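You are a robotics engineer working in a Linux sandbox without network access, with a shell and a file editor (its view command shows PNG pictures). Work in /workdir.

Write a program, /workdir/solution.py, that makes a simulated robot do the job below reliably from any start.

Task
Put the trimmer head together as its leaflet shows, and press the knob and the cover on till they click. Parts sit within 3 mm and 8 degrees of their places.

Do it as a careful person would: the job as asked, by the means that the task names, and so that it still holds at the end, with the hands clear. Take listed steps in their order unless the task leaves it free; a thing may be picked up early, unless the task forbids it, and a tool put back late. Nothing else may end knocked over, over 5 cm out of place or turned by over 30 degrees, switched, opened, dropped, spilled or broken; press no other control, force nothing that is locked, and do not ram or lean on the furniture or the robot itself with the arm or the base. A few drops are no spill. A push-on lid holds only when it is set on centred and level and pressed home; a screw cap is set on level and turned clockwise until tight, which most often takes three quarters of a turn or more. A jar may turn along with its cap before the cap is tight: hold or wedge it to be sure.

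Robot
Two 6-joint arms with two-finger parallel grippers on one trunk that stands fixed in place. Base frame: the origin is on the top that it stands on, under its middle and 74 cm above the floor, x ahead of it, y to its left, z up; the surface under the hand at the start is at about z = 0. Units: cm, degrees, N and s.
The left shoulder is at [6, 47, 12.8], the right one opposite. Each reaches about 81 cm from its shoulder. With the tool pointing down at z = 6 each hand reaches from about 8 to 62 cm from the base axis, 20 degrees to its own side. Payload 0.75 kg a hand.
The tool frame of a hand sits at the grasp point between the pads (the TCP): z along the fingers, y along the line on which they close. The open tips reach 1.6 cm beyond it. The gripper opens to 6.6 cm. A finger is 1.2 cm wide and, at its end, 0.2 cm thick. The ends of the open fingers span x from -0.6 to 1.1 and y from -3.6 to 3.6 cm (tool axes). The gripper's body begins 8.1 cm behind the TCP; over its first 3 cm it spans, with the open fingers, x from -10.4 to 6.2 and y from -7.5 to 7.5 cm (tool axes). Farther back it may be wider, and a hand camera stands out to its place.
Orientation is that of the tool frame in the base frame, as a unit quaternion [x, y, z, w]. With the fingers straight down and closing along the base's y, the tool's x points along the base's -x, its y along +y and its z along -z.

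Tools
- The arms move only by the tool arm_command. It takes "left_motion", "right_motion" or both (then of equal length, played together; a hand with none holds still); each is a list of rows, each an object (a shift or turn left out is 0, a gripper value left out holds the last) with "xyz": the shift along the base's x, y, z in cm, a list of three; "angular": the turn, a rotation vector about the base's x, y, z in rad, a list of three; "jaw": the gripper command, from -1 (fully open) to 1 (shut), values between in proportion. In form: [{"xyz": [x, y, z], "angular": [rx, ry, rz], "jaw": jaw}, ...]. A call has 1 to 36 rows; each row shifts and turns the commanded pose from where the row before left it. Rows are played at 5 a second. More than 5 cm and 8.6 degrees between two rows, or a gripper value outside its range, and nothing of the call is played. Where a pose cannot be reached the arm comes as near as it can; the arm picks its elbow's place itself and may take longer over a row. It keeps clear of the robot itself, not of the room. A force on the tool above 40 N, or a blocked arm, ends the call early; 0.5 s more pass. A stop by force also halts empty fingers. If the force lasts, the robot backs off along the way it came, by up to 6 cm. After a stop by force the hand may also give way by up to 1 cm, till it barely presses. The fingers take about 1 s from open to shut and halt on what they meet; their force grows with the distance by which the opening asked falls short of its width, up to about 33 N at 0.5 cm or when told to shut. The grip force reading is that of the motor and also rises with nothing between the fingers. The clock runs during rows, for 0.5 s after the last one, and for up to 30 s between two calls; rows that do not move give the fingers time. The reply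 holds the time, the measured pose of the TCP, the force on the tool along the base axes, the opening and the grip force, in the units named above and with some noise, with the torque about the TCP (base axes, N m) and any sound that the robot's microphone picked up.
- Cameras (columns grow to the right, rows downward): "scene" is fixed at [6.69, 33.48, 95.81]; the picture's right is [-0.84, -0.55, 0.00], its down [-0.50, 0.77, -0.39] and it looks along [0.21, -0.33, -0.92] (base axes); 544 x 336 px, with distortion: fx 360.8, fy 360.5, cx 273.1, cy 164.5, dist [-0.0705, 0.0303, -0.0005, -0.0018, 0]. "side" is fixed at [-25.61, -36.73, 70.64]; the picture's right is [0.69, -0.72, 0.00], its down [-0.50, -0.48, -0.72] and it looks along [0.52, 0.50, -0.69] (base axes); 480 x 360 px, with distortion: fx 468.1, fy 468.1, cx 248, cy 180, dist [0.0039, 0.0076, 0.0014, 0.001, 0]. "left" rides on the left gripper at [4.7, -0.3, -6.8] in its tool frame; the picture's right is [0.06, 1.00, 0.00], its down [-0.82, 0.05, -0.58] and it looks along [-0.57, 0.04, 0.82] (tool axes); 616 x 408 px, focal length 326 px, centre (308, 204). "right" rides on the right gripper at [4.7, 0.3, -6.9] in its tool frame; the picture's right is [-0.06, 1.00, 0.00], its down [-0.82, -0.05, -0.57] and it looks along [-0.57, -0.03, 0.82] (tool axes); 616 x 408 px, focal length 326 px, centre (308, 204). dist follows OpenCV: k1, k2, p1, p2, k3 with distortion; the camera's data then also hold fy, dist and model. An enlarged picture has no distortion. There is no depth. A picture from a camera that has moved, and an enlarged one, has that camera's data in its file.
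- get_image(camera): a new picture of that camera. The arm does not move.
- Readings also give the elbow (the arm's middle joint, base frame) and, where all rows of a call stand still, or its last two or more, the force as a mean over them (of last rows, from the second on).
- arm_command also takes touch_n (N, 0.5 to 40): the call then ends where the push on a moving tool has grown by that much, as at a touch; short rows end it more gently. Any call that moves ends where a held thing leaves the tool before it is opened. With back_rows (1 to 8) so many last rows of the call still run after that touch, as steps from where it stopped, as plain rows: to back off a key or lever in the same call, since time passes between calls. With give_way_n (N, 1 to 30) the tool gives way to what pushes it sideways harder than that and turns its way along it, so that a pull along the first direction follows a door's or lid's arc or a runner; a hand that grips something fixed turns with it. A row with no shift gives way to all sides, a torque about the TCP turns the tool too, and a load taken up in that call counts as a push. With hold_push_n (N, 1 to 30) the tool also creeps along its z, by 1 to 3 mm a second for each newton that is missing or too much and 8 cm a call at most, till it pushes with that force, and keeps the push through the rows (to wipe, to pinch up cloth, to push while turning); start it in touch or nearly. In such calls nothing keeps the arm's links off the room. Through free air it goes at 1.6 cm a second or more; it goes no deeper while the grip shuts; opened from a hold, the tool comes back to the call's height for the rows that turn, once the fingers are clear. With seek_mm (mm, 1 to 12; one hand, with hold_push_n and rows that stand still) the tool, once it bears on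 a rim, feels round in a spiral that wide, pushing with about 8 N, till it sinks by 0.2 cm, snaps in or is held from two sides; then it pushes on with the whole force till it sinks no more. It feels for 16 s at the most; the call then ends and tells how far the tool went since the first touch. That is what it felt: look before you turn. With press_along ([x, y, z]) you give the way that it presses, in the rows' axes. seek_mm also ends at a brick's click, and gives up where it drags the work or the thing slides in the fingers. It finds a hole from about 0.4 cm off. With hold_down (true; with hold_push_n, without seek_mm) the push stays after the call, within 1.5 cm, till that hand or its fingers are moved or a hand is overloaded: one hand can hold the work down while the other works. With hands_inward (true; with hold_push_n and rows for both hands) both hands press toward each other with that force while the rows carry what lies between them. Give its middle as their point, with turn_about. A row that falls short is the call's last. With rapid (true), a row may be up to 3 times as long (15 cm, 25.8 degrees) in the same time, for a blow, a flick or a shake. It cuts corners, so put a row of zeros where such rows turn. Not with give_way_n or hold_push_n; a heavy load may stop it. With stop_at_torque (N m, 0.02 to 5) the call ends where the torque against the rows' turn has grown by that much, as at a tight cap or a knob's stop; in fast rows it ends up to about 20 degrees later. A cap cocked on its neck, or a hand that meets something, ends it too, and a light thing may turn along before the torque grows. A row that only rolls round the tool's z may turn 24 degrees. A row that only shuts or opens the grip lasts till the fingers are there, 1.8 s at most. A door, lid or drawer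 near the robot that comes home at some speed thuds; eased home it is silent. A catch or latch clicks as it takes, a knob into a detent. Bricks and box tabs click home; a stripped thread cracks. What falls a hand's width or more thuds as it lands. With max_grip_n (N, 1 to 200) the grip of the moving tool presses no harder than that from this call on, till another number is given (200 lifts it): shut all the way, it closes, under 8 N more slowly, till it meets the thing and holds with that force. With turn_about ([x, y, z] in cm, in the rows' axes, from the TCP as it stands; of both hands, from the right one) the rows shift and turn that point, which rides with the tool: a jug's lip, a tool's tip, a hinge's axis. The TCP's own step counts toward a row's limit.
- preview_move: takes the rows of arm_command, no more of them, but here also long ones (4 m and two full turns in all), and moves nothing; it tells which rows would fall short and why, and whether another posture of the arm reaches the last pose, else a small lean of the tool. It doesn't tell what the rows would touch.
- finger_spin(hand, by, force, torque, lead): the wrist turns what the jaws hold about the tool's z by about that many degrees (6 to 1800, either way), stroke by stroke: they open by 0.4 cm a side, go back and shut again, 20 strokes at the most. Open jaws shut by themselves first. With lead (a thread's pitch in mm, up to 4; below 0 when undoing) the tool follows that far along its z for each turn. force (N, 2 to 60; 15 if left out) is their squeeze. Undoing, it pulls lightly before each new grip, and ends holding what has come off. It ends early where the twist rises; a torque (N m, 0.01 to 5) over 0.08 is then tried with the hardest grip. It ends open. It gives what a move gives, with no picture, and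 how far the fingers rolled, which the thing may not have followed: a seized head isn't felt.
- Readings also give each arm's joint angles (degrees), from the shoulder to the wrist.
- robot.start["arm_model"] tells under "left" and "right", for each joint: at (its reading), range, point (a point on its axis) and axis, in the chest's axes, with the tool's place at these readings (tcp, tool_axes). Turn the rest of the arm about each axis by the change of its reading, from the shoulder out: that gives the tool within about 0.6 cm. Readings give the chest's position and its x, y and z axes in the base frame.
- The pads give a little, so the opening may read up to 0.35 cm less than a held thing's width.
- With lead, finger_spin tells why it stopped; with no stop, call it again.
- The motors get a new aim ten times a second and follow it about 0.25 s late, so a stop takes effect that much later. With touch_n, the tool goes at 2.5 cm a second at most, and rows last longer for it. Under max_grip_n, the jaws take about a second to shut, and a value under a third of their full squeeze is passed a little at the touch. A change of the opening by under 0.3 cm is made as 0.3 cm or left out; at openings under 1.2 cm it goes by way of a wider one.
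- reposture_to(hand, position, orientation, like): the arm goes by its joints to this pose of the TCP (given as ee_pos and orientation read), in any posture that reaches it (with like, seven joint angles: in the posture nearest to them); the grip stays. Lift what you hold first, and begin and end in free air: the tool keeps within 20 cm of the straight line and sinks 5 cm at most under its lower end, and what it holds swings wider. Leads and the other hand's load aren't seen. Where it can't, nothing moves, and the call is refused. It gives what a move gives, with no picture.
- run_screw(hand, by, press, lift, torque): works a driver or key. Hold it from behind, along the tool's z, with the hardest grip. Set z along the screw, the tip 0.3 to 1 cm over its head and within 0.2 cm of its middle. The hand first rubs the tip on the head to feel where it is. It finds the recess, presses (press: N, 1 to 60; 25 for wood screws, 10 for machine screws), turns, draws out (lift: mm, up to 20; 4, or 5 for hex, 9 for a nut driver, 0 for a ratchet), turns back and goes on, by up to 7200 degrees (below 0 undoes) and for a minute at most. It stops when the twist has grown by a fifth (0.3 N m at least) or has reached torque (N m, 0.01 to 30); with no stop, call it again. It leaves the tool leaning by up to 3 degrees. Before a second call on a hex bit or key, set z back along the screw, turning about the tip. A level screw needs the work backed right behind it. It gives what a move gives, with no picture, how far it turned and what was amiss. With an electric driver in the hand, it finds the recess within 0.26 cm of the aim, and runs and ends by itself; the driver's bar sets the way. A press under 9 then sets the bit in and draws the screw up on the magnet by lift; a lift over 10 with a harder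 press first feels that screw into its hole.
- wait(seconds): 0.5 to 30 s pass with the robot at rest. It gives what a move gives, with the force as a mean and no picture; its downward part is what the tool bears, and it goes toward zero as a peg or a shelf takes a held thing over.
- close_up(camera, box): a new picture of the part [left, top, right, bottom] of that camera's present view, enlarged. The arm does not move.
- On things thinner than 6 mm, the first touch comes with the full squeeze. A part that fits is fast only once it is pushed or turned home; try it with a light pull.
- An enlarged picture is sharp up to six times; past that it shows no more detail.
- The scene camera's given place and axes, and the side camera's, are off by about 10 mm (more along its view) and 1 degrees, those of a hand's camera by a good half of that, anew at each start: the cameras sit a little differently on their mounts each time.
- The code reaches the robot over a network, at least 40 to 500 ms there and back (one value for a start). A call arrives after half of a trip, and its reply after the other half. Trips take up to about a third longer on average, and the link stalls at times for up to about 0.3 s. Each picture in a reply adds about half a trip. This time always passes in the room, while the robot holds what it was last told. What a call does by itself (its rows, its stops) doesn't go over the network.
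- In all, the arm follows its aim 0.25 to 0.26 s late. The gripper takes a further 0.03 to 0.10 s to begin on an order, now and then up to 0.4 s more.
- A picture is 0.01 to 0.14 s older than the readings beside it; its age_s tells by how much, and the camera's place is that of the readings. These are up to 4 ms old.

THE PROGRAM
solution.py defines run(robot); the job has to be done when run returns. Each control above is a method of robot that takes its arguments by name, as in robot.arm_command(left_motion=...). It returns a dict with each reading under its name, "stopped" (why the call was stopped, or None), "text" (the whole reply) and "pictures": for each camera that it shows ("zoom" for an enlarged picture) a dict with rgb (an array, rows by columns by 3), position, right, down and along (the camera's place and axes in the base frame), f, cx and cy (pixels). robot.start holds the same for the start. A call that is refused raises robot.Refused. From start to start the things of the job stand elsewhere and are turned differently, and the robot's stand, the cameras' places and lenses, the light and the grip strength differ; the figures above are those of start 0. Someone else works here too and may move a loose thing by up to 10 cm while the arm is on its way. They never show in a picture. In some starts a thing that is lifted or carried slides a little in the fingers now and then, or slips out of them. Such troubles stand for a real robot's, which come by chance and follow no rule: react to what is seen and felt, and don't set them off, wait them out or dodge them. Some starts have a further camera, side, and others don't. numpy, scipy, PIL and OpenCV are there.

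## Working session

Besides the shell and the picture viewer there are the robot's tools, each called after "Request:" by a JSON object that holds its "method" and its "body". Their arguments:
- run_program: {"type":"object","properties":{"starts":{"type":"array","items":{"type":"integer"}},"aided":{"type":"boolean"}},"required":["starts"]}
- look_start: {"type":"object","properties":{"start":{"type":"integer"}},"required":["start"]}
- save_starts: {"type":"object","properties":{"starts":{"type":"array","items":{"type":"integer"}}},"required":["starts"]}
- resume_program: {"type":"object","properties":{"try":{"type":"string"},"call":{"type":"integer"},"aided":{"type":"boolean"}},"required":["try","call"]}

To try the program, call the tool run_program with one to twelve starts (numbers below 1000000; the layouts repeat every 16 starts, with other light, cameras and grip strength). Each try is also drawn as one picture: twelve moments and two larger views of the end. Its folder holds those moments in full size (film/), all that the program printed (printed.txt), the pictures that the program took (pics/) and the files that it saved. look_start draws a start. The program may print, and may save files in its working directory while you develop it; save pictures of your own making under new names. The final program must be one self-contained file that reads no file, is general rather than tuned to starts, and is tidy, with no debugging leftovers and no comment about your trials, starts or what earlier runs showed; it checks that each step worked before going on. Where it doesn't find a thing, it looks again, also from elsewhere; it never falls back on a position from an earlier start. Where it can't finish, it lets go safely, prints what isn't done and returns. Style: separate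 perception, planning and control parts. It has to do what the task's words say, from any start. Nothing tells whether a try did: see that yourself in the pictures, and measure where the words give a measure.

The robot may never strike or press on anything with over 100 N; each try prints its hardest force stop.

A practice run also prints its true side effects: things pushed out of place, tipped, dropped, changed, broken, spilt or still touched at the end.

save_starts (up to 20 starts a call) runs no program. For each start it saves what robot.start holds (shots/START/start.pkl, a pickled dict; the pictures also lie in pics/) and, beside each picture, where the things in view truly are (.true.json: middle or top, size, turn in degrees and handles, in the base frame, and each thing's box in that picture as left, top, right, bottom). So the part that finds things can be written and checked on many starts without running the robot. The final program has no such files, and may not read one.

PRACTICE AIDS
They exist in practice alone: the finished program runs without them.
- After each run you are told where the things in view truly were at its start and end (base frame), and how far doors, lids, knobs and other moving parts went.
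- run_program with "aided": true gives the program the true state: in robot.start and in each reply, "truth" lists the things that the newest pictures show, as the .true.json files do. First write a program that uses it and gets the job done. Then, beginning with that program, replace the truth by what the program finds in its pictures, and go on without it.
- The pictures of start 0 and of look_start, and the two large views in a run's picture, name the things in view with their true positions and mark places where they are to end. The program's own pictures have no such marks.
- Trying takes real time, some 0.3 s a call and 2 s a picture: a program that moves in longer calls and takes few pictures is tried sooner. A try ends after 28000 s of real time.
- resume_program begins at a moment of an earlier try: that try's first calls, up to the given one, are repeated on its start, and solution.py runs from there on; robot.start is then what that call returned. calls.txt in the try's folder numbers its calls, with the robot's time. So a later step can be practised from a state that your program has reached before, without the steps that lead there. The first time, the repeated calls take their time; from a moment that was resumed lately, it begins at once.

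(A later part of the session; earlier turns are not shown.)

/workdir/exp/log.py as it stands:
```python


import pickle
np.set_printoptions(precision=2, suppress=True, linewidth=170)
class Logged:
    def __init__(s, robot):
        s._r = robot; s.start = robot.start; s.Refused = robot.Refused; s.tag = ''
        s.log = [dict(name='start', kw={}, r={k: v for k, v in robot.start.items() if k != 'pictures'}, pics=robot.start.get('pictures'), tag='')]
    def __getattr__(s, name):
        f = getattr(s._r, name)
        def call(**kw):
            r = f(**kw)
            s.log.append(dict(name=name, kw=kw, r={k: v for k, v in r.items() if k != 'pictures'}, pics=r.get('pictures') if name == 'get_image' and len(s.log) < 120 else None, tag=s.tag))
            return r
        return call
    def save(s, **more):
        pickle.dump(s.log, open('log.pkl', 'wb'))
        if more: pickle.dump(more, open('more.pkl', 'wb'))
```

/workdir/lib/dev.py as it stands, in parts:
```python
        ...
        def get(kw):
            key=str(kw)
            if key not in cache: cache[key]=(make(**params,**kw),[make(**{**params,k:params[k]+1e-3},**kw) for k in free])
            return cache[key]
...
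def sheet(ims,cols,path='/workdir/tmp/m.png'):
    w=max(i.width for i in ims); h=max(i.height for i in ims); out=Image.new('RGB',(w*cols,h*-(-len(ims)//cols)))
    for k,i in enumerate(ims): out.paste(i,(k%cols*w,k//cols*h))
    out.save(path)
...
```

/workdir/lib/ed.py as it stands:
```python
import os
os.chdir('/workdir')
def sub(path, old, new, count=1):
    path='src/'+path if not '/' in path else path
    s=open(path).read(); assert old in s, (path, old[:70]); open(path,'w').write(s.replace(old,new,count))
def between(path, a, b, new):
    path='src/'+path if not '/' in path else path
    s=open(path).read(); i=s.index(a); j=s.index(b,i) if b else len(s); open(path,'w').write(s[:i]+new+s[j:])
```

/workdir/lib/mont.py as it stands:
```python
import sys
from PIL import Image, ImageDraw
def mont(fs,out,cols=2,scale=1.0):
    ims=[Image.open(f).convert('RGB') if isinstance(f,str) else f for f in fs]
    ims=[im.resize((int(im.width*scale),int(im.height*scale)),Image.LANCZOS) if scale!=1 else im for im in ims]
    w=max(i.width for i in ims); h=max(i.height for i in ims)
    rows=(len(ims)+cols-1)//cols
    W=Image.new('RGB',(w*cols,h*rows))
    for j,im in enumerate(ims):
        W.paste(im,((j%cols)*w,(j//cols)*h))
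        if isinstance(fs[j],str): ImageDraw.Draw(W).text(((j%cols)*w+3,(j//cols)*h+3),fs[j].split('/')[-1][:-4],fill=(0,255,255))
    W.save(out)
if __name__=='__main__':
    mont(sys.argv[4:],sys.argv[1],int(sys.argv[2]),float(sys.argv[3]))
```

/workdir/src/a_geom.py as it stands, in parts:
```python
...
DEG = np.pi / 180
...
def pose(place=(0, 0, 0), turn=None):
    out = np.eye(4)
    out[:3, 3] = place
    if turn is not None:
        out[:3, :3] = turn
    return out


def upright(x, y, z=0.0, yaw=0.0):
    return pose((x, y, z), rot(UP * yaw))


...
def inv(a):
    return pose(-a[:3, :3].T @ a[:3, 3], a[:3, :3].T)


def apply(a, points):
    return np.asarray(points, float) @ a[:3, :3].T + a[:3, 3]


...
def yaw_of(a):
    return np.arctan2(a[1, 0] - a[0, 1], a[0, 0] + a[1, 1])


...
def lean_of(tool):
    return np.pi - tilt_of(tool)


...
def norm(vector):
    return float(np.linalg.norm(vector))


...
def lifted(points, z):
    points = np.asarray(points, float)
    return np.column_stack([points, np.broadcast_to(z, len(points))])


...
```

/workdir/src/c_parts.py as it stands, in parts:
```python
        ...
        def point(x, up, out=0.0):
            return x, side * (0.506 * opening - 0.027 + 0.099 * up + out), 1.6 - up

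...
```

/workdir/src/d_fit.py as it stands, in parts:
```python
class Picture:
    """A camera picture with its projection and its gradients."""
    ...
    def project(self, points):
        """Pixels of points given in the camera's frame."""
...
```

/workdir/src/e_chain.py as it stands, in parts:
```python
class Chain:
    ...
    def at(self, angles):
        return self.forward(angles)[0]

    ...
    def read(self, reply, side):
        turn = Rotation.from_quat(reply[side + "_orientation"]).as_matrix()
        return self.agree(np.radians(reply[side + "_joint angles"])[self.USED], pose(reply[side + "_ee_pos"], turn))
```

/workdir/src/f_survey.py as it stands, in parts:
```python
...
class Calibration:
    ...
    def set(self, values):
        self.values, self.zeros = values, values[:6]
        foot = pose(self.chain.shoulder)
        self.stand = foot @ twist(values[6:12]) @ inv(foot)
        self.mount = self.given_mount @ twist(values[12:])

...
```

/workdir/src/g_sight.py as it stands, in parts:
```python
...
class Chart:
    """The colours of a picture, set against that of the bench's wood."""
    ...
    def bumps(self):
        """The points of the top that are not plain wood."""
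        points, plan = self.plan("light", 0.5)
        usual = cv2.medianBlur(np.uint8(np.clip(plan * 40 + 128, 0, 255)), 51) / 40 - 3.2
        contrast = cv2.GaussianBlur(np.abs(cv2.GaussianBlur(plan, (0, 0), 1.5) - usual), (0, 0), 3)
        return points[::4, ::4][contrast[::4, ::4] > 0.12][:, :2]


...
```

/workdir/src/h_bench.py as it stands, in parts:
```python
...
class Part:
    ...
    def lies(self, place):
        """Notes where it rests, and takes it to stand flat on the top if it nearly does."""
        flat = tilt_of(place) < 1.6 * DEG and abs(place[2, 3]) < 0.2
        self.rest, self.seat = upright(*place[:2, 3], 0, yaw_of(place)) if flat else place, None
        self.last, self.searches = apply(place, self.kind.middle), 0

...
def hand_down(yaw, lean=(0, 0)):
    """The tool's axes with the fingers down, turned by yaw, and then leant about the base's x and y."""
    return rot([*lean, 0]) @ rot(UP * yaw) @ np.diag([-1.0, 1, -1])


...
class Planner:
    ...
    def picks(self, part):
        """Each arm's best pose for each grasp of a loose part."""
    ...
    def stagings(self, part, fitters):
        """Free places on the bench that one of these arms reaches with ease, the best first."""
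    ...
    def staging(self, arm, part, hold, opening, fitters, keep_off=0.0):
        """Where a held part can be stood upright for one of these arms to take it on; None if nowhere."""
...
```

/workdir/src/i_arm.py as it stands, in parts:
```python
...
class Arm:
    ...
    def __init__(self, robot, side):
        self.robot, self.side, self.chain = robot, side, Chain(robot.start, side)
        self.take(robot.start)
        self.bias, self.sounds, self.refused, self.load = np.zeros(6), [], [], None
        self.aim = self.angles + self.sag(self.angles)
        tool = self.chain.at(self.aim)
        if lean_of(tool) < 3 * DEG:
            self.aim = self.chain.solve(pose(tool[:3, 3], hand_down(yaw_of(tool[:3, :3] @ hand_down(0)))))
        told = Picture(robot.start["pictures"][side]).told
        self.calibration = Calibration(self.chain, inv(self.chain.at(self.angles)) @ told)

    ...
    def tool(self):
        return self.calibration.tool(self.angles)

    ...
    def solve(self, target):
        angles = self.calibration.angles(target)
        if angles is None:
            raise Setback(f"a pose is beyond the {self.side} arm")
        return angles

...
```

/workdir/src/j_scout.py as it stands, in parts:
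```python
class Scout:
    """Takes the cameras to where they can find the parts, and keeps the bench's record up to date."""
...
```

```bash
cd /workdir && for s in 9 12 15 11 1; do echo == $s; grep -E "SETBACK|TAKE|FIT|PUT|RECOVER|REGRIP|RUMMAGE" runs/027_start$s/notes.txt | cut -c1-110 | head -70; done
```

```text
== 9
[117] TAKE right eyelet   cpu 48
[131] PUT right  cpu 50
[144] TAKE left eyelet   cpu 55
[159] FIT left  cpu 56
[159] SETBACK the eyelet can't be fitted as it is held
[159] RECOVER cpu 56
[161] PUT left  cpu 56
[173] TAKE left eyelet   cpu 59
[179] SETBACK the eyelet is not where it was
[179] RECOVER cpu 59
[185] TAKE left eyelet   cpu 61
[198] FIT left  cpu 62
[198] SETBACK the eyelet can't be fitted as it is held
[198] RECOVER cpu 62
[200] PUT left  cpu 62
[212] TAKE left eyelet   cpu 64
[226] FIT left  cpu 65
[226] SETBACK the eyelet can't be fitted as it is held
[226] RECOVER cpu 65
[228] PUT left  cpu 66
[239] TAKE left eyelet   cpu 67
[254] FIT left  cpu 69
[254] SETBACK the eyelet can't be fitted as it is held
[254] RECOVER cpu 69
[256] PUT left  cpu 69
[267] TAKE left eyelet   cpu 70
[281] FIT left  cpu 71
[281] SETBACK the eyelet can't be fitted as it is held
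[281] RECOVER cpu 71
[283] PUT left  cpu 71
[295] TAKE left eyelet   cpu 74
[308] FIT left  cpu 75
[308] SETBACK the eyelet can't be fitted as it is held
[308] RECOVER cpu 75
[310] PUT left  cpu 75
[321] TAKE left eyelet   cpu 77
[335] FIT left  cpu 78
[335] SETBACK the eyelet can't be fitted as it is held
[335] RECOVER cpu 78
[337] PUT left  cpu 78
[348] TAKE left eyelet   cpu 80
[361] FIT left  cpu 81
[406] TAKE right eyelet   cpu 87
[421] FIT right  cpu 89
[421] SETBACK the eyelet can't be fitted as it is held
[421] RECOVER cpu 89
[424] PUT right  cpu 89
[438] TAKE right eyelet   cpu 94
[454] FIT right  cpu 95
[480] TAKE right hub   cpu 104
[493] FIT right  cpu 106
[520] TAKE right spring   cpu 114
[534] FIT right  cpu 116
[561] TAKE left spool   cpu 126
[578] FIT left  cpu 127
[610] TAKE right knob   cpu 141
[625] FIT right  cpu 143
[659] TAKE right cover   cpu 167
[663] SETBACK the right arm stopped: out of reach
[663] RECOVER cpu 168
[669] TAKE right cover   cpu 171
[684] PUT right  cpu 173
[693] TAKE right cover   cpu 179
[705] FIT right  cpu 181
== 12
[89] SETBACK the right arm stopped: out of reach
[89] RECOVER cpu 32
[91] RUMMAGE eyelet cpu 32
[106] RUMMAGE spring cpu 42
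[124] SETBACK the right arm stopped: out of reach
[124] RECOVER cpu 60
[126] RUMMAGE eyelet cpu 60
[140] RUMMAGE spring cpu 71
[166] TAKE left eyelet   cpu 96
[180] FIT left  cpu 97
[204] TAKE right eyelet   cpu 102
[227] FIT right  cpu 103
[252] TAKE left hub   cpu 112
[266] FIT left  cpu 113
[303] TAKE right spring   cpu 123
[325] FIT right  cpu 124
[357] TAKE left spool   cpu 136
[371] FIT left  cpu 137
[402] REGRIP left cpu 140
[418] TAKE right knob   cpu 151
[443] FIT right  cpu 152
[679] SETBACK the knob does not go in
[679] RECOVER cpu 169
[682] PUT right  cpu 169
[693] TAKE right knob   cpu 172
[715] FIT right  cpu 173
[766] TAKE right cover   cpu 189
[777] FIT right  cpu 190
== 15
[108] TAKE right eyelet   cpu 39
[122] FIT right  cpu 40
[168] SETBACK there is no way to take the housing
[168] RECOVER cpu 46
[176] SETBACK there is no way to take the housing
[176] RECOVER cpu 49
[184] SETBACK there is no way to take the housing
[184] RECOVER cpu 52
[192] SETBACK there is no way to take the housing
[192] RECOVER cpu 55
[200] SETBACK there is no way to take the housing
[200] RECOVER cpu 59
[208] SETBACK there is no way to take the housing
[208] RECOVER cpu 62
[216] SETBACK there is no way to take the housing
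[216] RECOVER cpu 65
[224] SETBACK there is no way to take the housing
[224] RECOVER cpu 68
[232] SETBACK there is no way to take the housing
[232] RECOVER cpu 71
[240] SETBACK there is no way to take the housing
[240] RECOVER cpu 74
[248] SETBACK there is no way to take the housing
[248] RECOVER cpu 77
[256] SETBACK there is no way to take the housing
[256] RECOVER cpu 81
[264] SETBACK there is no way to take the housing
[264] RECOVER cpu 84
[272] SETBACK there is no way to take the housing
[272] RECOVER cpu 87
[280] SETBACK there is no way to take the housing
[280] RECOVER cpu 90
[288] SETBACK there is no way to take the housing
[288] RECOVER cpu 93
[296] SETBACK there is no way to take the housing
[296] RECOVER cpu 95
[304] SETBACK there is no way to take the housing
[304] RECOVER cpu 98
[312] SETBACK there is no way to take the housing
[312] RECOVER cpu 102
[320] SETBACK there is no way to take the housing
[320] RECOVER cpu 105
[328] SETBACK there is no way to take the housing
[328] RECOVER cpu 109
[336] SETBACK there is no way to take the housing
[336] RECOVER cpu 111
[344] SETBACK there is no way to take the housing
[344] RECOVER cpu 115
[352] SETBACK there is no way to take the housing
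== 11
[127] TAKE left eyelet   cpu 47
[143] FIT left  cpu 48
[169] TAKE left eyelet   cpu 53
[182] FIT left  cpu 54
[248] TAKE left hub   cpu 65
[261] FIT left  cpu 66
[297] TAKE right spring   cpu 75
[314] FIT right  cpu 77
[338] TAKE left spool   cpu 88
[362] FIT left  cpu 90
[363] SETBACK the spool slipped out of the fingers
[363] RECOVER cpu 90
[366] RUMMAGE spool cpu 90
[373] TAKE left spool   cpu 94
[390] FIT left  cpu 96
[431] TAKE left knob   cpu 111
[445] FIT left  cpu 112
[478] TAKE right cover   cpu 128
[490] FIT right  cpu 130
== 1
[141] TAKE left eyelet   cpu 53
[155] FIT left  cpu 55
[188] TAKE left eyelet   cpu 60
[202] FIT left  cpu 61
[202] SETBACK the eyelet can't be fitted as it is held
[202] RECOVER cpu 61
[204] PUT left  cpu 61
[215] TAKE left eyelet   cpu 63
[230] FIT left  cpu 64
[260] TAKE left hub   cpu 71
[275] FIT left  cpu 72
[309] SETBACK the housing is not where it was
[309] RECOVER cpu 76
[311] PUT left  cpu 76
[325] TAKE left hub   cpu 82
[338] FIT left  cpu 83
[379] TAKE left spring   cpu 93
[392] FIT left  cpu 94
[423] TAKE left spool   cpu 106
[437] FIT left  cpu 107
[474] TAKE right knob   cpu 120
[488] FIT right  cpu 121
[517] TAKE right cover   cpu 135
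[530] FIT right  cpu 136
```

```bash
cd /workdir && cat mk.sh; ls exp lib; grep -n "class Logged" -A32 exp/*.py | head -60; cat runs/027_start15/printed.txt | tail -8; cat runs/027_start2/printed.txt | tail -12
```

```text
#!/bin/bash
cd /workdir; if [ -n "$1" ]; then cat src/*.py exp/log.py "$@" > solution.py; else cat src/*.py > solution.py; fi; python3 -m py_compile solution.py
exp:
base.py
dbg.py
ins.py
log.py
pulse.py
scan.py
settle.py
show.py
tiny.py

lib:
dev.py
ed.py
exp_base.py
kin0.py
mont.py
moves.py
shapes0.py
exp/log.py:5:class Logged:
exp/log.py-6-    def __init__(s, robot):
exp/log.py-7-        s._r = robot; s.start = robot.start; s.Refused = robot.Refused; s.tag = ''
exp/log.py-8-        s.log = [dict(name='start', kw={}, r={k: v for k, v in robot.start.items() if k != 'pictures'}, pics=robot.start.get('pictures'), tag='')]
exp/log.py-9-    def __getattr__(s, name):
exp/log.py-10-        f = getattr(s._r, name)
exp/log.py-11-        def call(**kw):
exp/log.py-12-            r = f(**kw)
exp/log.py-13-            s.log.append(dict(name=name, kw=kw, r={k: v for k, v in r.items() if k != 'pictures'}, pics=r.get('pictures') if name == 'get_image' and len(s.log) < 120 else None, tag=s.tag))
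exp/log.py-14-            return r
exp/log.py-15-        return call
exp/log.py-16-    def save(s, **more):
exp/log.py-17-        pickle.dump(s.log, open('log.pkl', 'wb'))
exp/log.py-18-        if more: pickle.dump(more, open('more.pkl', 'wb'))
Taking a step up again: there is no way to take the housing
Taking a step up again: there is no way to take the housing
Taking a step up again: there is no way to take the housing
Taking a step up again: there is no way to take the housing
Taking a step up again: there is no way to take the housing
Taking a step up again: there is no way to take the housing
Not fitted: eyelet, hub, spring, spool, knob, cover
calls 352 clock 661.9 cpu 117 zeros [ 0.4 -0.3  0.4 -1.3 -2.8  2.6] [-0.6 -0.5  0.4  3.1 -2.9  3.5]
  File "solution.py", line 1343, in play
    step = gap(self.chain.at(self.aim), self.chain.at(aim))
               ~~~~~~~~~~~~~^^^^^^^^^^
  File "solution.py", line 663, in at
    return self.forward(angles)[0]
           ~~~~~~~~~~~~^^^^^^^^
  File "solution.py", line 658, in forward
    turn = rot(axis * angles[k])
                      ~~~~~~^^^
TypeError: 'NoneType' object is not subscriptable

calls 4 clock 2.9 cpu 2 zeros [0. 0. 0. 0. 0. 0.] [0. 0. 0. 0. 0. 0.]
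```

```bash
cd /workdir && cat src/f_survey.py src/g_sight.py
```

```text
class Stay:
    """The housing, for as long as it rests in one place."""

    SPREAD = np.array([3, 3, 0.01, 0.001, 0.001, 1])

    def __init__(self, place):
        self.place = place

    @property
    def level(self):
        return upright(*self.place[:2, 3], 0, yaw_of(self.place))


class Calibration:
    """How one arm and its camera differ from what the readings tell."""

    SPREAD = np.r_[np.radians([1.5, 0.7, 0.7, 3, 3, 3]), [0.25] * 3, [0.4 * DEG] * 3, [0.5] * 3, [0.5 * DEG] * 3]

    def __init__(self, chain, mount):
        self.chain, self.given_mount = chain, mount
        self.set(np.zeros(18))

    def set(self, values):
        self.values, self.zeros = values, values[:6]
        foot = pose(self.chain.shoulder)
        self.stand = foot @ twist(values[6:12]) @ inv(foot)
        self.mount = self.given_mount @ twist(values[12:])

    def tool(self, angles):
        return self.stand @ self.chain.at(angles + self.zeros)

    def angles(self, tool):
        """The readings at which the tool truly has a pose, or None."""
        angles = self.chain.solve(inv(self.stand) @ tool)
        return None if angles is None else angles - self.zeros

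    def eye(self, angles):
        """The camera's pose, and its twist in the base frame for each calibration value."""
        tool, points, axes = self.chain.forward(angles + self.zeros)
        eye = self.stand @ tool @ self.mount
        joints = adjoint(self.stand) @ np.vstack([np.cross(points, axes).T, axes.T])
        return eye, np.hstack([joints, adjoint(pose(self.chain.shoulder)), adjoint(eye)])


class Survey:
    """Adjusts the arms' calibrations and the parts' poses to all that the hand cameras have seen."""

    FLOOR = np.diag(np.r_[[0.03] * 3, [0.003] * 3] ** 2)

    def __init__(self, calibrations):
        self.calibrations, self.sightings = calibrations, []

    def add(self, calibration, angles, fit, stay=None):
        """Takes in a sighting of a resting part or, with no stay, of the hand's own fingers."""
        weight = np.linalg.inv(np.linalg.inv(fit.information) + self.FLOOR * (1 if stay else 3))
        self.sightings.append((calibration, angles, fit.place, weight, stay))
        self.adjust()

    def merge(self, old, new):
        """Takes two stays to be one, if the part can't have been moved between them; tells whether it did."""
        flip = min(HOUSING.alike, key=lambda alike: norm(gap(old.place @ alike, new.place)[3:]))
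        apart = gap(old.place @ flip, new.place)
        if norm(apart[:3]) > 3 or norm(apart[3:]) > 10 * DEG:
            return False
        turn = adjoint(flip)
        self.sightings = [(calibration, angles, seen @ flip, turn.T @ weight @ turn, new) if stay is old else
                          (calibration, angles, seen, weight, stay)
                          for calibration, angles, seen, weight, stay in self.sightings]
        self.adjust(8)
        return True

    def adjust(self, rounds=3):
        stays = list(dict.fromkeys(s[4] for s in self.sightings if s[4]))
        first = 18 * len(self.calibrations)
        slots = {c: np.arange(18) + 18 * k for k, c in enumerate(self.calibrations)}
        slots.update({s: np.arange(6) + first + 6 * k for k, s in enumerate(stays)})
        for _ in range(rounds):
            priors = [(-c.values, c.SPREAD) for c in self.calibrations]
            priors += [(untwist(inv(s.place) @ s.level), s.SPREAD) for s in stays]
            misses, spreads = map(np.concatenate, zip(*priors))
            stiffness, pull = np.diag(spreads ** -2.0), misses * spreads ** -2.0
            for calibration, angles, seen, weight, stay in self.sightings:
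                if stay:
                    eye, motion = calibration.eye(angles)
                    miss = untwist(inv(stay.place) @ eye @ seen)
                    jacobian = np.hstack([-adjoint(inv(stay.place)) @ motion, np.eye(6)])
                    index = np.r_[slots[calibration], slots[stay]]
                else:
                    miss = untwist(calibration.mount @ seen)
                    jacobian, index = -adjoint(calibration.mount), slots[calibration][12:]
                weighted = jacobian.T @ weight / (1 + miss @ weight @ miss / 40)
                stiffness[np.ix_(index, index)] += weighted @ jacobian
                pull[index] += weighted @ miss
            step = np.linalg.solve(stiffness, pull)
            for calibration in self.calibrations:
                calibration.set(calibration.values + step[slots[calibration]])
            for stay in stays:
                stay.place = stay.place @ twist(step[slots[stay]])


# How far a part may be from a guess, along and about the base's axes (the tool's, if it is held)
RESTING = (2, 2, 0.04, 0.002, 0.002, 0.2)
TRACKED = (2, 2, 0.04, 0.002, 0.002, 0.03)
PROPPED = (2, 2, 0.6, 0.15, 0.15, 0.2)
UNKNOWN = (3, 3, 3, 0.1, 0.1, 0.1)
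HELD = (0.4, 0.04, 0.4, 0.03, 0.2, 0.05)
SEATED = (0.15, 0.15, 0.15, 0.05, 0.05, 0.2)

# The share of a part's edges that must show where it is expected, and where it is newly found; the least number of points
SURE, CERTAIN, ENOUGH = 0.58, 0.67, 70


class Sight:
    """What a hand's camera shows while the arm rests."""

    def __init__(self, arm):
        self.robot, self.side, self.calibration = arm.robot, arm.side, arm.calibration
        self.wide = Picture(self.robot.get_image(camera=self.side)["pictures"][self.side])
        self.angles = arm.chain.agree(arm.angles, self.wide.told @ inv(self.calibration.given_mount))
        self.fingers = finger_shape(arm.opening)

    @property
    def tool(self):
        return self.calibration.tool(self.angles)

    @property
    def eye(self):
        return self.tool @ self.calibration.mount

    def screens(self, others=()):
        """The faces that may hide things: the fingers, and other parts given as (kind, pose)."""
        faces = [apply(inv(self.calibration.mount), self.fingers.faces)]
        return np.vstack(faces + [apply(inv(self.eye) @ place, kind.shape.faces) for kind, place in others])

    def shows(self, points):
        seen = apply(inv(self.eye), points)
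        return self.wide.inside(self.wide.project(seen), 4) & (seen[:, 2] > 1) & ~hidden(seen, self.screens())

    def close_up(self, point, radius):
        """An enlarged picture of a ball, or the wide one if that shows it as well."""
        centre = apply(inv(self.eye), point)
        half = radius * self.wide.focal[0] * norm(centre) / max(centre[2], 1) ** 2
        share = max(2 * half / self.wide.size[1], 1 / 6)
        if share > 0.85:
            return self.wide
        size = self.wide.size * share
        corner = np.clip(self.wide.project(centre) - size / 2, 0, self.wide.size - size)
        box = [int(round(value)) for value in (*corner, *(corner + size))]
        return Picture(self.robot.close_up(camera=self.side, box=box)["pictures"]["zoom"])

    def fit_fingers(self):
        told = inv(self.calibration.given_mount)
        shifts = itertools.product((-0.8, 0, 0.8), (-0.5, 0, 0.5), (-0.9, -0.3, 0.3, 0.9))
        found = search(self.wide, self.fingers, [told @ pose(shift) for shift in shifts], 14)
        stiffness = np.diag([1.0] * 3 + [2500] * 3)
        return max((fit_edges(self.wide, self.fingers, place, told, stiffness) for _, place, _ in found[:6]),
                   key=lambda fit: fit.share)

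    def find(self, kind, guesses, doubt, spread, others=(), shape=None, picture=None, any_turn=False):
        """Looks for a part within `doubt` cm of guessed poses, and gives the best fit with its pose in the base frame."""
        shape, middle = shape or kind.shape, apply(guesses[0], kind.middle)
        picture = picture or self.close_up(middle, np.hypot(kind.radius, kind.height / 2) + doubt)
        eye, screens = self.eye, self.screens(others)
        axes = (self.tool if spread is HELD else np.eye(4))[:3, :3].T @ eye[:3, :3]

        def fitted(place, prior):
            turn = np.kron(np.eye(2), axes @ prior[:3, :3])
            stiffness = turn.T @ np.diag(np.power(spread, -2.0)) @ turn
            stiffness[5, 5] += 0 if kind.period else 1e6
            return fit_edges(picture, shape, place, prior, stiffness, screens)

        guesses = [inv(eye) @ guess for guess in guesses]
        reach = doubt * picture.focal[0] / norm(middle - eye[:3, 3]) + 4
        fits = [fitted(place, guess) for _, place, guess in search(picture, shape, guesses, reach, screens)[:3]]
        fit = max(fits, key=lambda fit: fit.share, default=Fit(guesses[0], 0.0, 0, np.eye(6)))
        if any_turn and kind.period and kind.radius > 3 and fit.share > 0.3:
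            place = spun(picture, shape, fit.place, screens)
            fit = fitted(place, place)
        fit.found, fit.picture, fit.kind = eye @ fit.place, picture, kind
        return fit

    def identify(self, point, kinds, others, shapes, thorough, floor=0.0):
        """The fit of the part that stands about a point, or None; if thorough, it may also be propped or toppled."""
        def fits(guesses, spread, heights=(0,), among=kinds):
            found = [self.find(kind, [raised(guess, floor + z) for z in heights for guess in guesses(kind, point)],
                               1.5, spread, others, shapes.get(kind), picture, True)
                     for kind in among if guesses(kind, point)]
            return [fit for fit in found if fit.count >= ENOUGH and -0.3 < fit.kind.lowest(fit.found) - floor < 1.8]

        def best(options):
            return max(options, key=lambda fit: fit.evidence, default=None)

        picture = self.close_up(point, max(kind.radius for kind in kinds) + 2.0)
        fit = best(fit for fit in fits(Kind.standing, RESTING) if fit.share > CERTAIN)
        if fit is None or fit.share < 0.72:
            odd = fits(Kind.standing, PROPPED, (0.4, 1.2), [kind for kind in kinds if thorough or kind.radius > 2])
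            odd += fits(Kind.toppled, RESTING) if thorough else []
            other = best(fit for fit in odd if fit.share > CERTAIN + 0.02)
            if fit is None or other and other.evidence > 1.3 * fit.evidence:
                return other
        return fit

    def chart(self):
        return Chart(self.wide, self.eye, self.screens())


class Chart:
    """The colours of a picture, set against that of the bench's wood."""

    CELL = 0.25
    CELLS = np.moveaxis(np.indices((320, 496)), 0, -1) * CELL + (-8, -62)
    PATCHES = {"black": (1.9, 4.5, 6.5, 0.45), "white": (2.4, 3.5, 5.0, 0.45), "blue": (1.3, 4.5, 7.0, 0.4),
               "orange": (1.5, 2.0, 4.0, 0.45), "metal": (1.2, 0.9, 2.2, 0.15)}

    def __init__(self, picture, eye, screens=()):
        self.picture, self.eye = picture, eye
        red, light, blue = cv2.split(np.log(cv2.GaussianBlur(picture.rgb.astype(np.float32), (0, 0), 0.6) + 8))
        red, cool = red - light, blue - red
        wood = (cool < -0.4) & (light > 4.2)
        if wood.any():
            red, light, cool = (layer - np.median(layer[wood]) for layer in (red, light, cool))
        grey = np.clip((cool - 0.12) / 0.3, 0, 1)
        masks = {"black": grey * (light < -0.55) * (cool < 0.85), "white": grey * (light > 0.05) * (cool < 0.85),
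                 "blue": cool > 0.85, "orange": red > 0.25, "metal": grey, "light": light}
        covered = np.zeros(light.shape, np.uint8)
        for face in screens:
            cv2.fillConvexPoly(covered, np.int32(picture.project(face).clip(-5000, 5000)), 1)
        covered = cv2.dilate(covered, np.ones((9, 9), np.uint8)) > 0
        self.masks = {colour: np.where(covered, np.nan, mask).astype(np.float32) for colour, mask in masks.items()}

    def sample(self, colour, points):
        """A mask's values at points of the room; NaN where the picture doesn't show them."""
        seen = apply(inv(self.eye), points)
        pixels = self.picture.project(seen)
        shown = self.picture.inside(pixels) & (seen[..., 2] > 0.6 * np.linalg.norm(seen, axis=-1))
        return np.where(shown, self.picture.colours(pixels, self.masks[colour])[..., 0], np.nan)

    def plan(self, colour, height):
        points = np.dstack([self.CELLS, np.full(self.CELLS.shape[:2], height)])
        return points, np.nan_to_num(self.sample(colour, points)).astype(np.float32)

    def patches(self, colour):
        """The middles of patches that have a part's colour and about its size, the clearest first."""
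        height, radius, limit, least = self.PATCHES[colour]
        points, plan = self.plan(colour, height)
        plan = cv2.morphologyEx(plan, cv2.MORPH_TOPHAT, np.ones((2 * int(limit / self.CELL) + 1,) * 2, np.uint8))
        disc = cv2.getStructuringElement(cv2.MORPH_ELLIPSE, (2 * int(radius / self.CELL) + 1,) * 2)
        ring = np.pad(np.zeros_like(disc), 10, constant_values=1)
        plan = cv2.filter2D(plan, -1, np.pad(disc, 10) / disc.sum() - ring / ring.sum())
        plan, found = cv2.GaussianBlur(plan, (0, 0), 1.5), []
        while plan.max() > least:
            found.append(points[np.unravel_index(plan.argmax(), plan.shape)])
            plan[np.linalg.norm(points - found[-1], axis=2) < 2 * radius + 0.5] = 0
        return found

    def bumps(self):
        """The points of the top that are not plain wood."""
        points, plan = self.plan("light", 0.5)
        usual = cv2.medianBlur(np.uint8(np.clip(plan * 40 + 128, 0, 255)), 51) / 40 - 3.2
        contrast = cv2.GaussianBlur(np.abs(cv2.GaussianBlur(plan, (0, 0), 1.5) - usual), (0, 0), 3)
        return points[::4, ::4][contrast[::4, ::4] > 0.12][:, :2]


def find_leaflet(charts):
    """The pose of the leaflet's foot, with x to its back: where a white sheet stands out best. None if none does."""
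    half, top = LEAFLET_HALF_WIDTH, LEAFLET_HEIGHT
    across, up = np.linspace(1 - half, half - 1, 14), np.linspace(1, top - 1, 9)

    def rim(out):
        flat = [(y, z) for y in across for z in (-out, top + out)] + [(y, z) for y in (-half - out, half + out) for z in up]
        return np.array([(LEAFLET_SLOPE * z if z > 0 else z, y, max(z, 0)) for y, z in flat])

    def scores(places, depths):
        cos, sin = np.cos(places[:, 2:]), np.sin(places[:, 2:])
        total = 0.0
        for depth, sign in itertools.product(depths, (-1, 1)):
            x, y, z = rim(sign * depth).T
            points = np.dstack([places[:, :1] + cos * x - sin * y, places[:, 1:2] + sin * x + cos * y, z + 0 * cos])
            for chart in charts:
                white = chart.sample("white", points)
                total = total + np.nansum(white + chart.sample("metal", points) - 1 if sign < 0 else -white, axis=1)
        return total / (len(depths) * len(rim(0)))

    places = np.array(list(itertools.product(range(30, 72, 3), range(-45, 46, 3), np.arange(-48, 49, 8) * DEG)))
    for step, depths in ((1.0, (2.5, 5)), (0.3, (1, 3)), (0, (0.4, 1, 2.5))):
        values = scores(places, depths)
        best = places[values.argmax()]
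        places = best + step * np.array(list(itertools.product(range(-4, 5), repeat=3))) * (1, 1, 2 * DEG)
    return upright(best[0], best[1], 0, best[2]) if values.max() > 0.15 else None
```

```bash
cd /workdir && cat > lib/static.py <<'EOF'
exec(open('/workdir/lib/dev.py').read())
class Dummy:
    def __init__(s, start): s.start=start
def setup(n, zeros=None):
    start=pickle.load(open(f'/workdir/shots/{n}/start.pkl','rb'))
    scout=Scout(Dummy(start))
    if zeros is not None:
        for a,z in zip(scout.arms,zeros): a.calibration.set(np.r_[np.radians(z),np.zeros(12)])
    truth={}
    for f in glob.glob(f'/workdir/shots/{n}/pics/*.true.json'):
        t=json.load(open(f))
        for th in (t if isinstance(t,list) else t.get('things',[])): truth[th['name']]=th
    return scout,truth
EOF
python3 - <<'EOF'
import glob,json
f=glob.glob('/workdir/shots/15/pics/*scene*.true.json')[0]; print(open(f).read()[:1500])
EOF
cat tmp/lay.py; python3 tmp/lay.py
```

```text
{"time_s": 0.0, "things": [{"name": "trimmer head housing", "centre": [16.7, -9.3, 1.9], "size": [10.1, 10.4, 3.8], "yaw": 174.0, "tilt": 0, "foot_top_z": [0.0, 3.8], "box": [268, 116, 309, 158]}, {"name": "line eyelet", "centre": [34.2, -4.2, 0.9], "size": [1.0, 2.0, 1.8], "yaw": 166.0, "tilt": 0, "foot_top_z": [0.0, 1.8], "box": [221, 107, 230, 115]}, {"name": "line eyelet", "centre": [31.2, -10.5, 0.9], "size": [1.0, 2.0, 1.8], "yaw": -176.0, "tilt": 0, "foot_top_z": [0.0, 1.8], "box": [246, 97, 254, 106]}, {"name": "drive hub", "centre": [11.3, 21.3, 1.1], "size": [2.6, 2.6, 2.2], "yaw": 9.0, "tilt": 0, "foot_top_z": [0.0, 2.2], "box": [218, 236, 229, 247]}, {"name": "bump spring", "centre": [24.3, 24.9, 1.3], "size": [2.0, 2.0, 2.6], "yaw": -109.0, "tilt": 0, "foot_top_z": [0.0, 2.6], "box": [170, 214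, 180, 222]}, {"name": "wound spool", "centre": [24.3, 14.0, 2.2], "size": [8.3, 8.3, 4.3], "yaw": 24.0, "tilt": 0, "foot_top_z": [0.0, 4.3], "box": [188, 169, 222, 203]}, {"name": "bump knob", "centre": [5.1, 11.6, 1.4], "size": [5.2, 5.2, 2.8], "yaw": 139.0, "tilt": 0, "foot_top_z": [0.0, 2.8], "box": [258, 219, 279, 240]}, {"name": "spool cover", "centre": [6.1, -28.8, 1.3], "size": [10.4, 10.4, 2.6], "yaw": -95.0, "tilt": 0, "foot_top_z": [0.0, 2.6], "box": [346, 92, 385, 129]}, {"name": "trimmer head leaflet", "centre": [53.1, 9.3, 13.3], "size": [42.0, 19.3, 26.5], "yaw": -76.0, "tilt": 0, "foot_top_z": [0.0, 26.5], "box": [19, -13, 209, 185]}]}
import json,glob,pickle,numpy as np
for s in range(16):
    seen={}
    for ss in (s,s+16):
      for f in glob.glob(f'shots/{ss}/pics/*.true.json'):
        d=json.load(open(f))
        d=d if isinstance(d,list) else d.get('things',d)
        for t in d:
            c=t.get('centre') or t.get('middle') or t.get('top')
            key=(t['name'],round(c[0]/3),round(c[1]/3))
            if ss==s: seen[key]=(t['name'].split()[-1][:5],round(c[0]),round(c[1]),round(t.get('yaw',0)),round(t.get('tilt',0)))
    print(s,' '.join(f'{a}({x},{y}'+(f';{w}' if a in('housi','leafl') else '')+(f' t{t}' if t else '')+')' for a,x,y,w,t in sorted(seen.values()) if True))
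0 cover(15,-13) eyele(17,15) eyele(39,20) housi(33,-2;-78) hub(23,3) knob(44,-11) leafl(61,-6;-98) spool(21,30) sprin(30,9)
1 cover(44,-20) eyele(44,12) eyele(48,16) housi(43,-3;-144) hub(26,27) knob(19,-10) leafl(65,3;-86) spool(15,8) sprin(26,12)
2 cover(37,-4) eyele(17,12) eyele(37,15) housi(28,14;107) hub(9,10) knob(12,-4) leafl(60,16;-96) spool(24,32) sprin(39,19)
3 cover(38,-19) eyele(23,-9) eyele(36,5) housi(41,-5;178) hub(43,27) knob(42,-42) leafl(63,-5;-93) spool(27,18) sprin(49,7)
4 cover(53,-20) eyele(17,1) eyele(39,3) housi(29,-3;167) hub(38,-3) knob(18,-19) leafl(66,12;-79) spool(22,33) sprin(32,19)
5 cover(28,-16) eyele(7,34) eyele(21,30) housi(25,-1;-89) hub(15,13) knob(9,-4) leafl(53,9;-95) spool(31,20) sprin(23,10)
6 cover(27,-24 t4) eyele(15,10) eyele(23,-1) housi(32,13;171) hub(11,-2) knob(30,1) leafl(55,-6;-94) spool(23,28) sprin(10,6)
7 cover(29,-22 t5) eyele(17,10) eyele(22,23) housi(37,24;-48) hub(44,6) knob(32,2) leafl(59,-8;-83) spool(22,40) sprin(34,11)
8 cover(40,-14) eyele(24,12) eyele(33,29) housi(32,1;97) hub(22,-2) knob(27,-15) leafl(62,-4;-85) spool(42,18) sprin(22,5)
9 cover(3,-30) eyele(12,-17) eyele(25,23) housi(17,-6;37) hub(23,5) knob(20,-18) spool(8,18) spool(59,34) sprin(28,-21)
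10 cover(25,-24 t3) eyele(20,10) eyele(39,28) housi(29,11;-78) hub(28,21) knob(39,-9) leafl(59,10;-96) spool(20,37) sprin(16,1)
11 cover(44,-18) eyele(11,30) eyele(36,27) housi(26,7;-32) hub(22,31) knob(21,-10) leafl(67,8;-84) spool(42,44) sprin(46,0)
12 cover(50,-24) eyele(18,14) eyele(28,-11) housi(34,4;-91) hub(14,19) knob(12,-12) leafl(61,8;-72) spool(24,29) sprin(32,-6)
13 cover(36,-8 t10) eyele(33,11) eyele(36,31) housi(38,20;-102) hub(15,7) knob(25,24) leafl(63,24;-74) spool(24,34) sprin(39,4)
14 cover(27,-25 t2) eyele(17,-9) eyele(41,38) housi(33,-1;166) hub(18,8) knob(29,11) spool(37,26) sprin(31,36)
15 cover(6,-29) eyele(31,-10) eyele(34,-4) housi(17,-9;174) hub(11,21) knob(5,12) leafl(53,9;-76) spool(24,14) sprin(24,25)
```

View /workdir/runs/027_start15/film.png

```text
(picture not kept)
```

```bash
cd /workdir && python3 - <<'EOF'
import sys; sys.path.insert(0,'lib')
from ed import *
sub('src/i_arm.py','''        if lean_of(tool) < 3 * DEG:
            self.aim = self.chain.solve(pose(tool[:3, 3], hand_down(yaw_of(tool[:3, :3] @ hand_down(0)))))
''','''        plumb = self.chain.solve(pose(tool[:3, 3], hand_down(yaw_of(tool[:3, :3] @ hand_down(0)))))
        if lean_of(tool) < 3 * DEG and plumb is not None:
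            self.aim = plumb
''')
EOF
cat >> lib/static.py <<'EOF'
def things(n):
    out=[]
    for f in sorted(glob.glob(f'/workdir/shots/{n}/pics/*.true.json')):
        for t in json.load(open(f))['things']:
            if not any(t['name']==o['name'] and norm(np.subtract(t['centre'],o['centre']))<0.5 for o in out): out.append(t)
    return out
def laid(n,zeros=None):
    scout,_=setup(n,zeros); b=scout.bench
    for t in things(n):
        name=t['name'].split()[-1]; c=t['centre']
        if name=='leaflet':
            yaw=(t['yaw']+90)*DEG; b.leaflet=upright(c[0],c[1],0,yaw)@pose((-9.65,0,0)); continue
        p=[p for p in b.parts if p.kind.name==name and p.rest is None]
        if p and t['size'][2]<5: p[0].lies(upright(c[0],c[1],0,t['yaw']*DEG))
    pic=Picture(scout.robot.start['pictures']['scene'])
    return scout
EOF
cat > tmp/p15.py <<'EOF'
exec(open('/workdir/lib/static.py').read())
for n in (2,5):
    s=laid(n)
    for a in s.arms: print(n,a.side,(a.angles/DEG).round(1),(a.aim/DEG).round(1),a.chain.at(a.angles)[:3,3],a.chain.at(a.aim)[:3,3], a.chain.shoulder)
s=laid(15); b,p=s.bench,s.planner
print([a.chain.shoulder for a in s.arms])
print('picks',[(round(c,1),a.side,round(lean_of(g.hold)/DEG)) for c,a,g,t in p.picks(b.housing)][:10])
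print(p.stagings(b.housing,s.arms)[:10])
for c,a,g,t in p.picks(b.housing)[:4]: print(p.staging(a,b.housing,g.hold,g.opening,s.arms))
EOF
python3 tmp/p15.py
```

```text
2 left [ 14.2 -11.6  82.5  -0.1 110.2  14. ] [ 14.1 -12.2  82.    0.  110.3  14. ] [32.912 40.219 33.247] [32.789 40.25  33.777] [ 5.999 46.999 12.8  ]
2 right [ 56.8  50.4  12.2   0.1 118.6  56.3] [ 56.8  49.3  11.7   0.1 118.6  56.3] [35.019 -2.523 21.171] [34.95  -2.628 22.441] [  5.981 -47.001  12.8  ]
5 left [37.7 -4.5 90.   0.  95.7 37.6] [37.7 -5.2 89.5  0.  95.8 37.6] [32.182 26.765 25.589] [32.174 26.771 26.253] [ 6.019 46.989 12.81 ]
5 right [ 56.8  47.6  16.8   0.  116.2  56.1] [ 56.8  46.5  16.3   0.  116.2  56.1] [35.054 -2.683 21.651] [34.984 -2.789 22.919] [  6.001 -47.011  12.81 ]
[array([ 6.01, 47.01, 12.8 ]), array([  6.01, -46.99,  12.8 ])]
picks [(np.float64(0.0), 'right', 0), (np.float64(0.2), 'right', 0), (np.float64(0.2), 'right', 0), (np.float64(0.5), 'right', 0), (np.float64(0.6), 'right', 10), (np.float64(0.7), 'right', 10), (np.float64(0.7), 'right', 10), (np.float64(0.8), 'right', 10), (np.float64(0.9), 'right', 10), (np.float64(0.9), 'right', 10)]
[(np.float64(0.8407489577136078), array([ 24. , -19.5])), (np.float64(0.8645416086298108), array([ 24., -18.])), (np.float64(0.9022919454026711), array([ 25.5, -19.5])), (np.float64(0.9207715248022484), array([ 22.5, -19.5])), (np.float64(1.0071985362182259), array([ 25.5, -21. ])), (np.float64(1.028994296606432), array([ 22.5, -18. ])), (np.float64(1.0409183979117245), array([ 27., -21.])), (np.float64(1.1094342902779075), array([ 28.5, -21. ])), (np.float64(1.1363567712378235), array([ 24., -21.])), (np.float64(1.1795998658005962), array([ 27. , -22.5]))]
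[[ -1.   -0.    0.   24. ]
 [  0.   -1.    0.  -19.5]
 [  0.    0.    1.    0. ]
 [  0.    0.    0.    1. ]]
[[ -0.866   0.5     0.     24.   ]
 [ -0.5    -0.866   0.    -19.5  ]
 [  0.      0.      1.      0.   ]
 [  0.      0.      0.      1.   ]]
[[  0.5     0.866   0.     24.   ]
 [ -0.866   0.5     0.    -19.5  ]
 [  0.      0.      1.      0.   ]
 [  0.      0.      0.      1.   ]]
[[ -0.    1.    0.   24. ]
 [ -1.   -0.    0.  -19.5]
 [  0.    0.    1.    0. ]
 [  0.    0.    0.    1. ]]
```

```bash
cd /workdir && ls runs/027_start15/pics | head -80 | tr '\n' ' '; sed -n '/^\[16[0-9]\]/p' runs/027_start15/notes.txt | cut -c1-160; cat > tmp/p15.py <<'EOF'
exec(open('/workdir/lib/static.py').read())
ims=[]
for n in (15,3,9,1,12,7):
    L=pickle.load(open(f'runs/027_start{n}/log.pkl','rb')) if n!=7 else pickle.load(open(f'runs/026_start{n}/log.pkl','rb'))
    e=[e for e in L if e['name']=='get_image' and e['kw']['camera']=='scene' and e['pics']][0]
    pic=Picture(e['pics']['scene']); ch=Chart(pic,pic.told); B=ch.bumps()
    im=Image.fromarray(pic.rgb); d=ImageDraw.Draw(im)
    for u,v in pic.project(apply(inv(pic.told),lifted(B,0.5))): d.point((u,v),fill=(0,255,0))
    s=laid(n); s.bench.bumps=B
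    st=s.planner.stagings(s.bench.housing,s.arms)
    for c,sp in st:
        u,v=pic.project(apply(inv(pic.told),np.r_[sp,0])); d.ellipse([u-1,v-1,u+1,v+1],fill=(255,0,0))
    print(n,len(B),len(st),[(round(c,1),sp) for c,sp in st[:3]])
    ims.append(im)
sheet(ims,2)
EOF
python3 tmp/p15.py
```

```text
000_left.json 000_left.png 000_right.json 000_right.png 000_scene.json 000_scene.png 000_side.json 000_side.png 001_left.json 001_left.png 002_right.json 002_right.png 007_scene.json 007_scene.png 008_side.json 008_side.png 009_scene.json 009_scene.png 010_side.json 010_side.png 012_right.json 012_right.png 013_zoom.json 013_zoom.png 016_right.json 016_right.png 019_right.json 019_right.png 020_zoom.json 020_zoom.png 024_right.json 024_right.png 025_zoom.json 025_zoom.png 028_right.json 028_right.png 029_zoom.json 029_zoom.png 031_right.json 031_right.png 032_zoom.json 032_zoom.png 037_left.json 037_left.png 038_zoom.json 038_zoom.png 043_left.json 043_left.png 044_zoom.json 044_zoom.png 046_left.json 046_left.png 047_zoom.json 047_zoom.png 050_left.json 050_left.png 052_zoom.json 052_zoom.png 056_left.json 056_left.png 057_zoom.json 057_zoom.png 061_right.json 061_right.png 065_left.json 065_left.png 068_scene.json 068_scene.png 069_side.json 069_side.png 071_left.json 071_left.png 072_zoom.json 072_zoom.png 073_zoom.json 073_zoom.png 074_zoom.json 074_zoom.png 076_zoom.json 076_zoom.png [160]     r 7r tip [22.33 -9.76  4.9 ] w2.28 [0.5, 0.7, -3.8]  
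[160] SITS right eyelet cpu 43
[162]     r 31r tip [ 17.52 -10.44  14.02] w6.58 [-0.6, -1.2, -4.4]  
[164]   find#102 r housing TRAC 0.79 n609 at [17.53 -9.3  -0.03] yaw -5.0 d [ 0.05 -0.21 -0.03] [-0.1  0.1  0.1]
[165]   find#103 r eyelet SEAT 0.80 n245 at [22.39 -9.76  1.88] yaw 175.2 d [ 0.02 -0.04 -0.12] [-0.  -0.   0.2]
[165] OVERVIEW cpu 45
[166]     r 22r tip [ 27.52 -46.71  26.44] w6.58 [1.9, 1.2, -1.8]  
[168] SETBACK there is no way to take the housing
[168] RECOVER cpu 46
[169]     l 6r tip [27.95 47.14 26.38] w6.6 [-0.2, -0.2, 0.6]  
15 2194 170 [(np.float64(1.5), array([ 34.5, -22.5])), (np.float64(1.5), array([ 36., -21.])), (np.float64(1.5), array([ 34.5, -21. ]))]
3 2101 135 [(np.float64(1.8), array([ 22.5, -19.5])), (np.float64(2.2), array([ 22.5, -21. ])), (np.float64(2.2), array([42., 15.]))]
9 2890 175 [(np.float64(2.0), array([ 36. , -28.5])), (np.float64(2.0), array([ 34.5, -30. ])), (np.float64(2.0), array([ 36., -30.]))]
1 1936 251 [(np.float64(1.6), array([36. , 19.5])), (np.float64(1.7), array([37.5, 21. ])), (np.float64(1.7), array([34.5, 19.5]))]
12 2001 125 [(np.float64(1.1), array([36. , 19.5])), (np.float64(1.8), array([28.5, 16.5])), (np.float64(1.8), array([ 25.5, -21. ]))]
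7 2083 117 [(np.float64(1.2), array([49.5, 36. ])), (np.float64(1.3), array([49.5, 34.5])), (np.float64(1.9), array([48., 36.]))]
```

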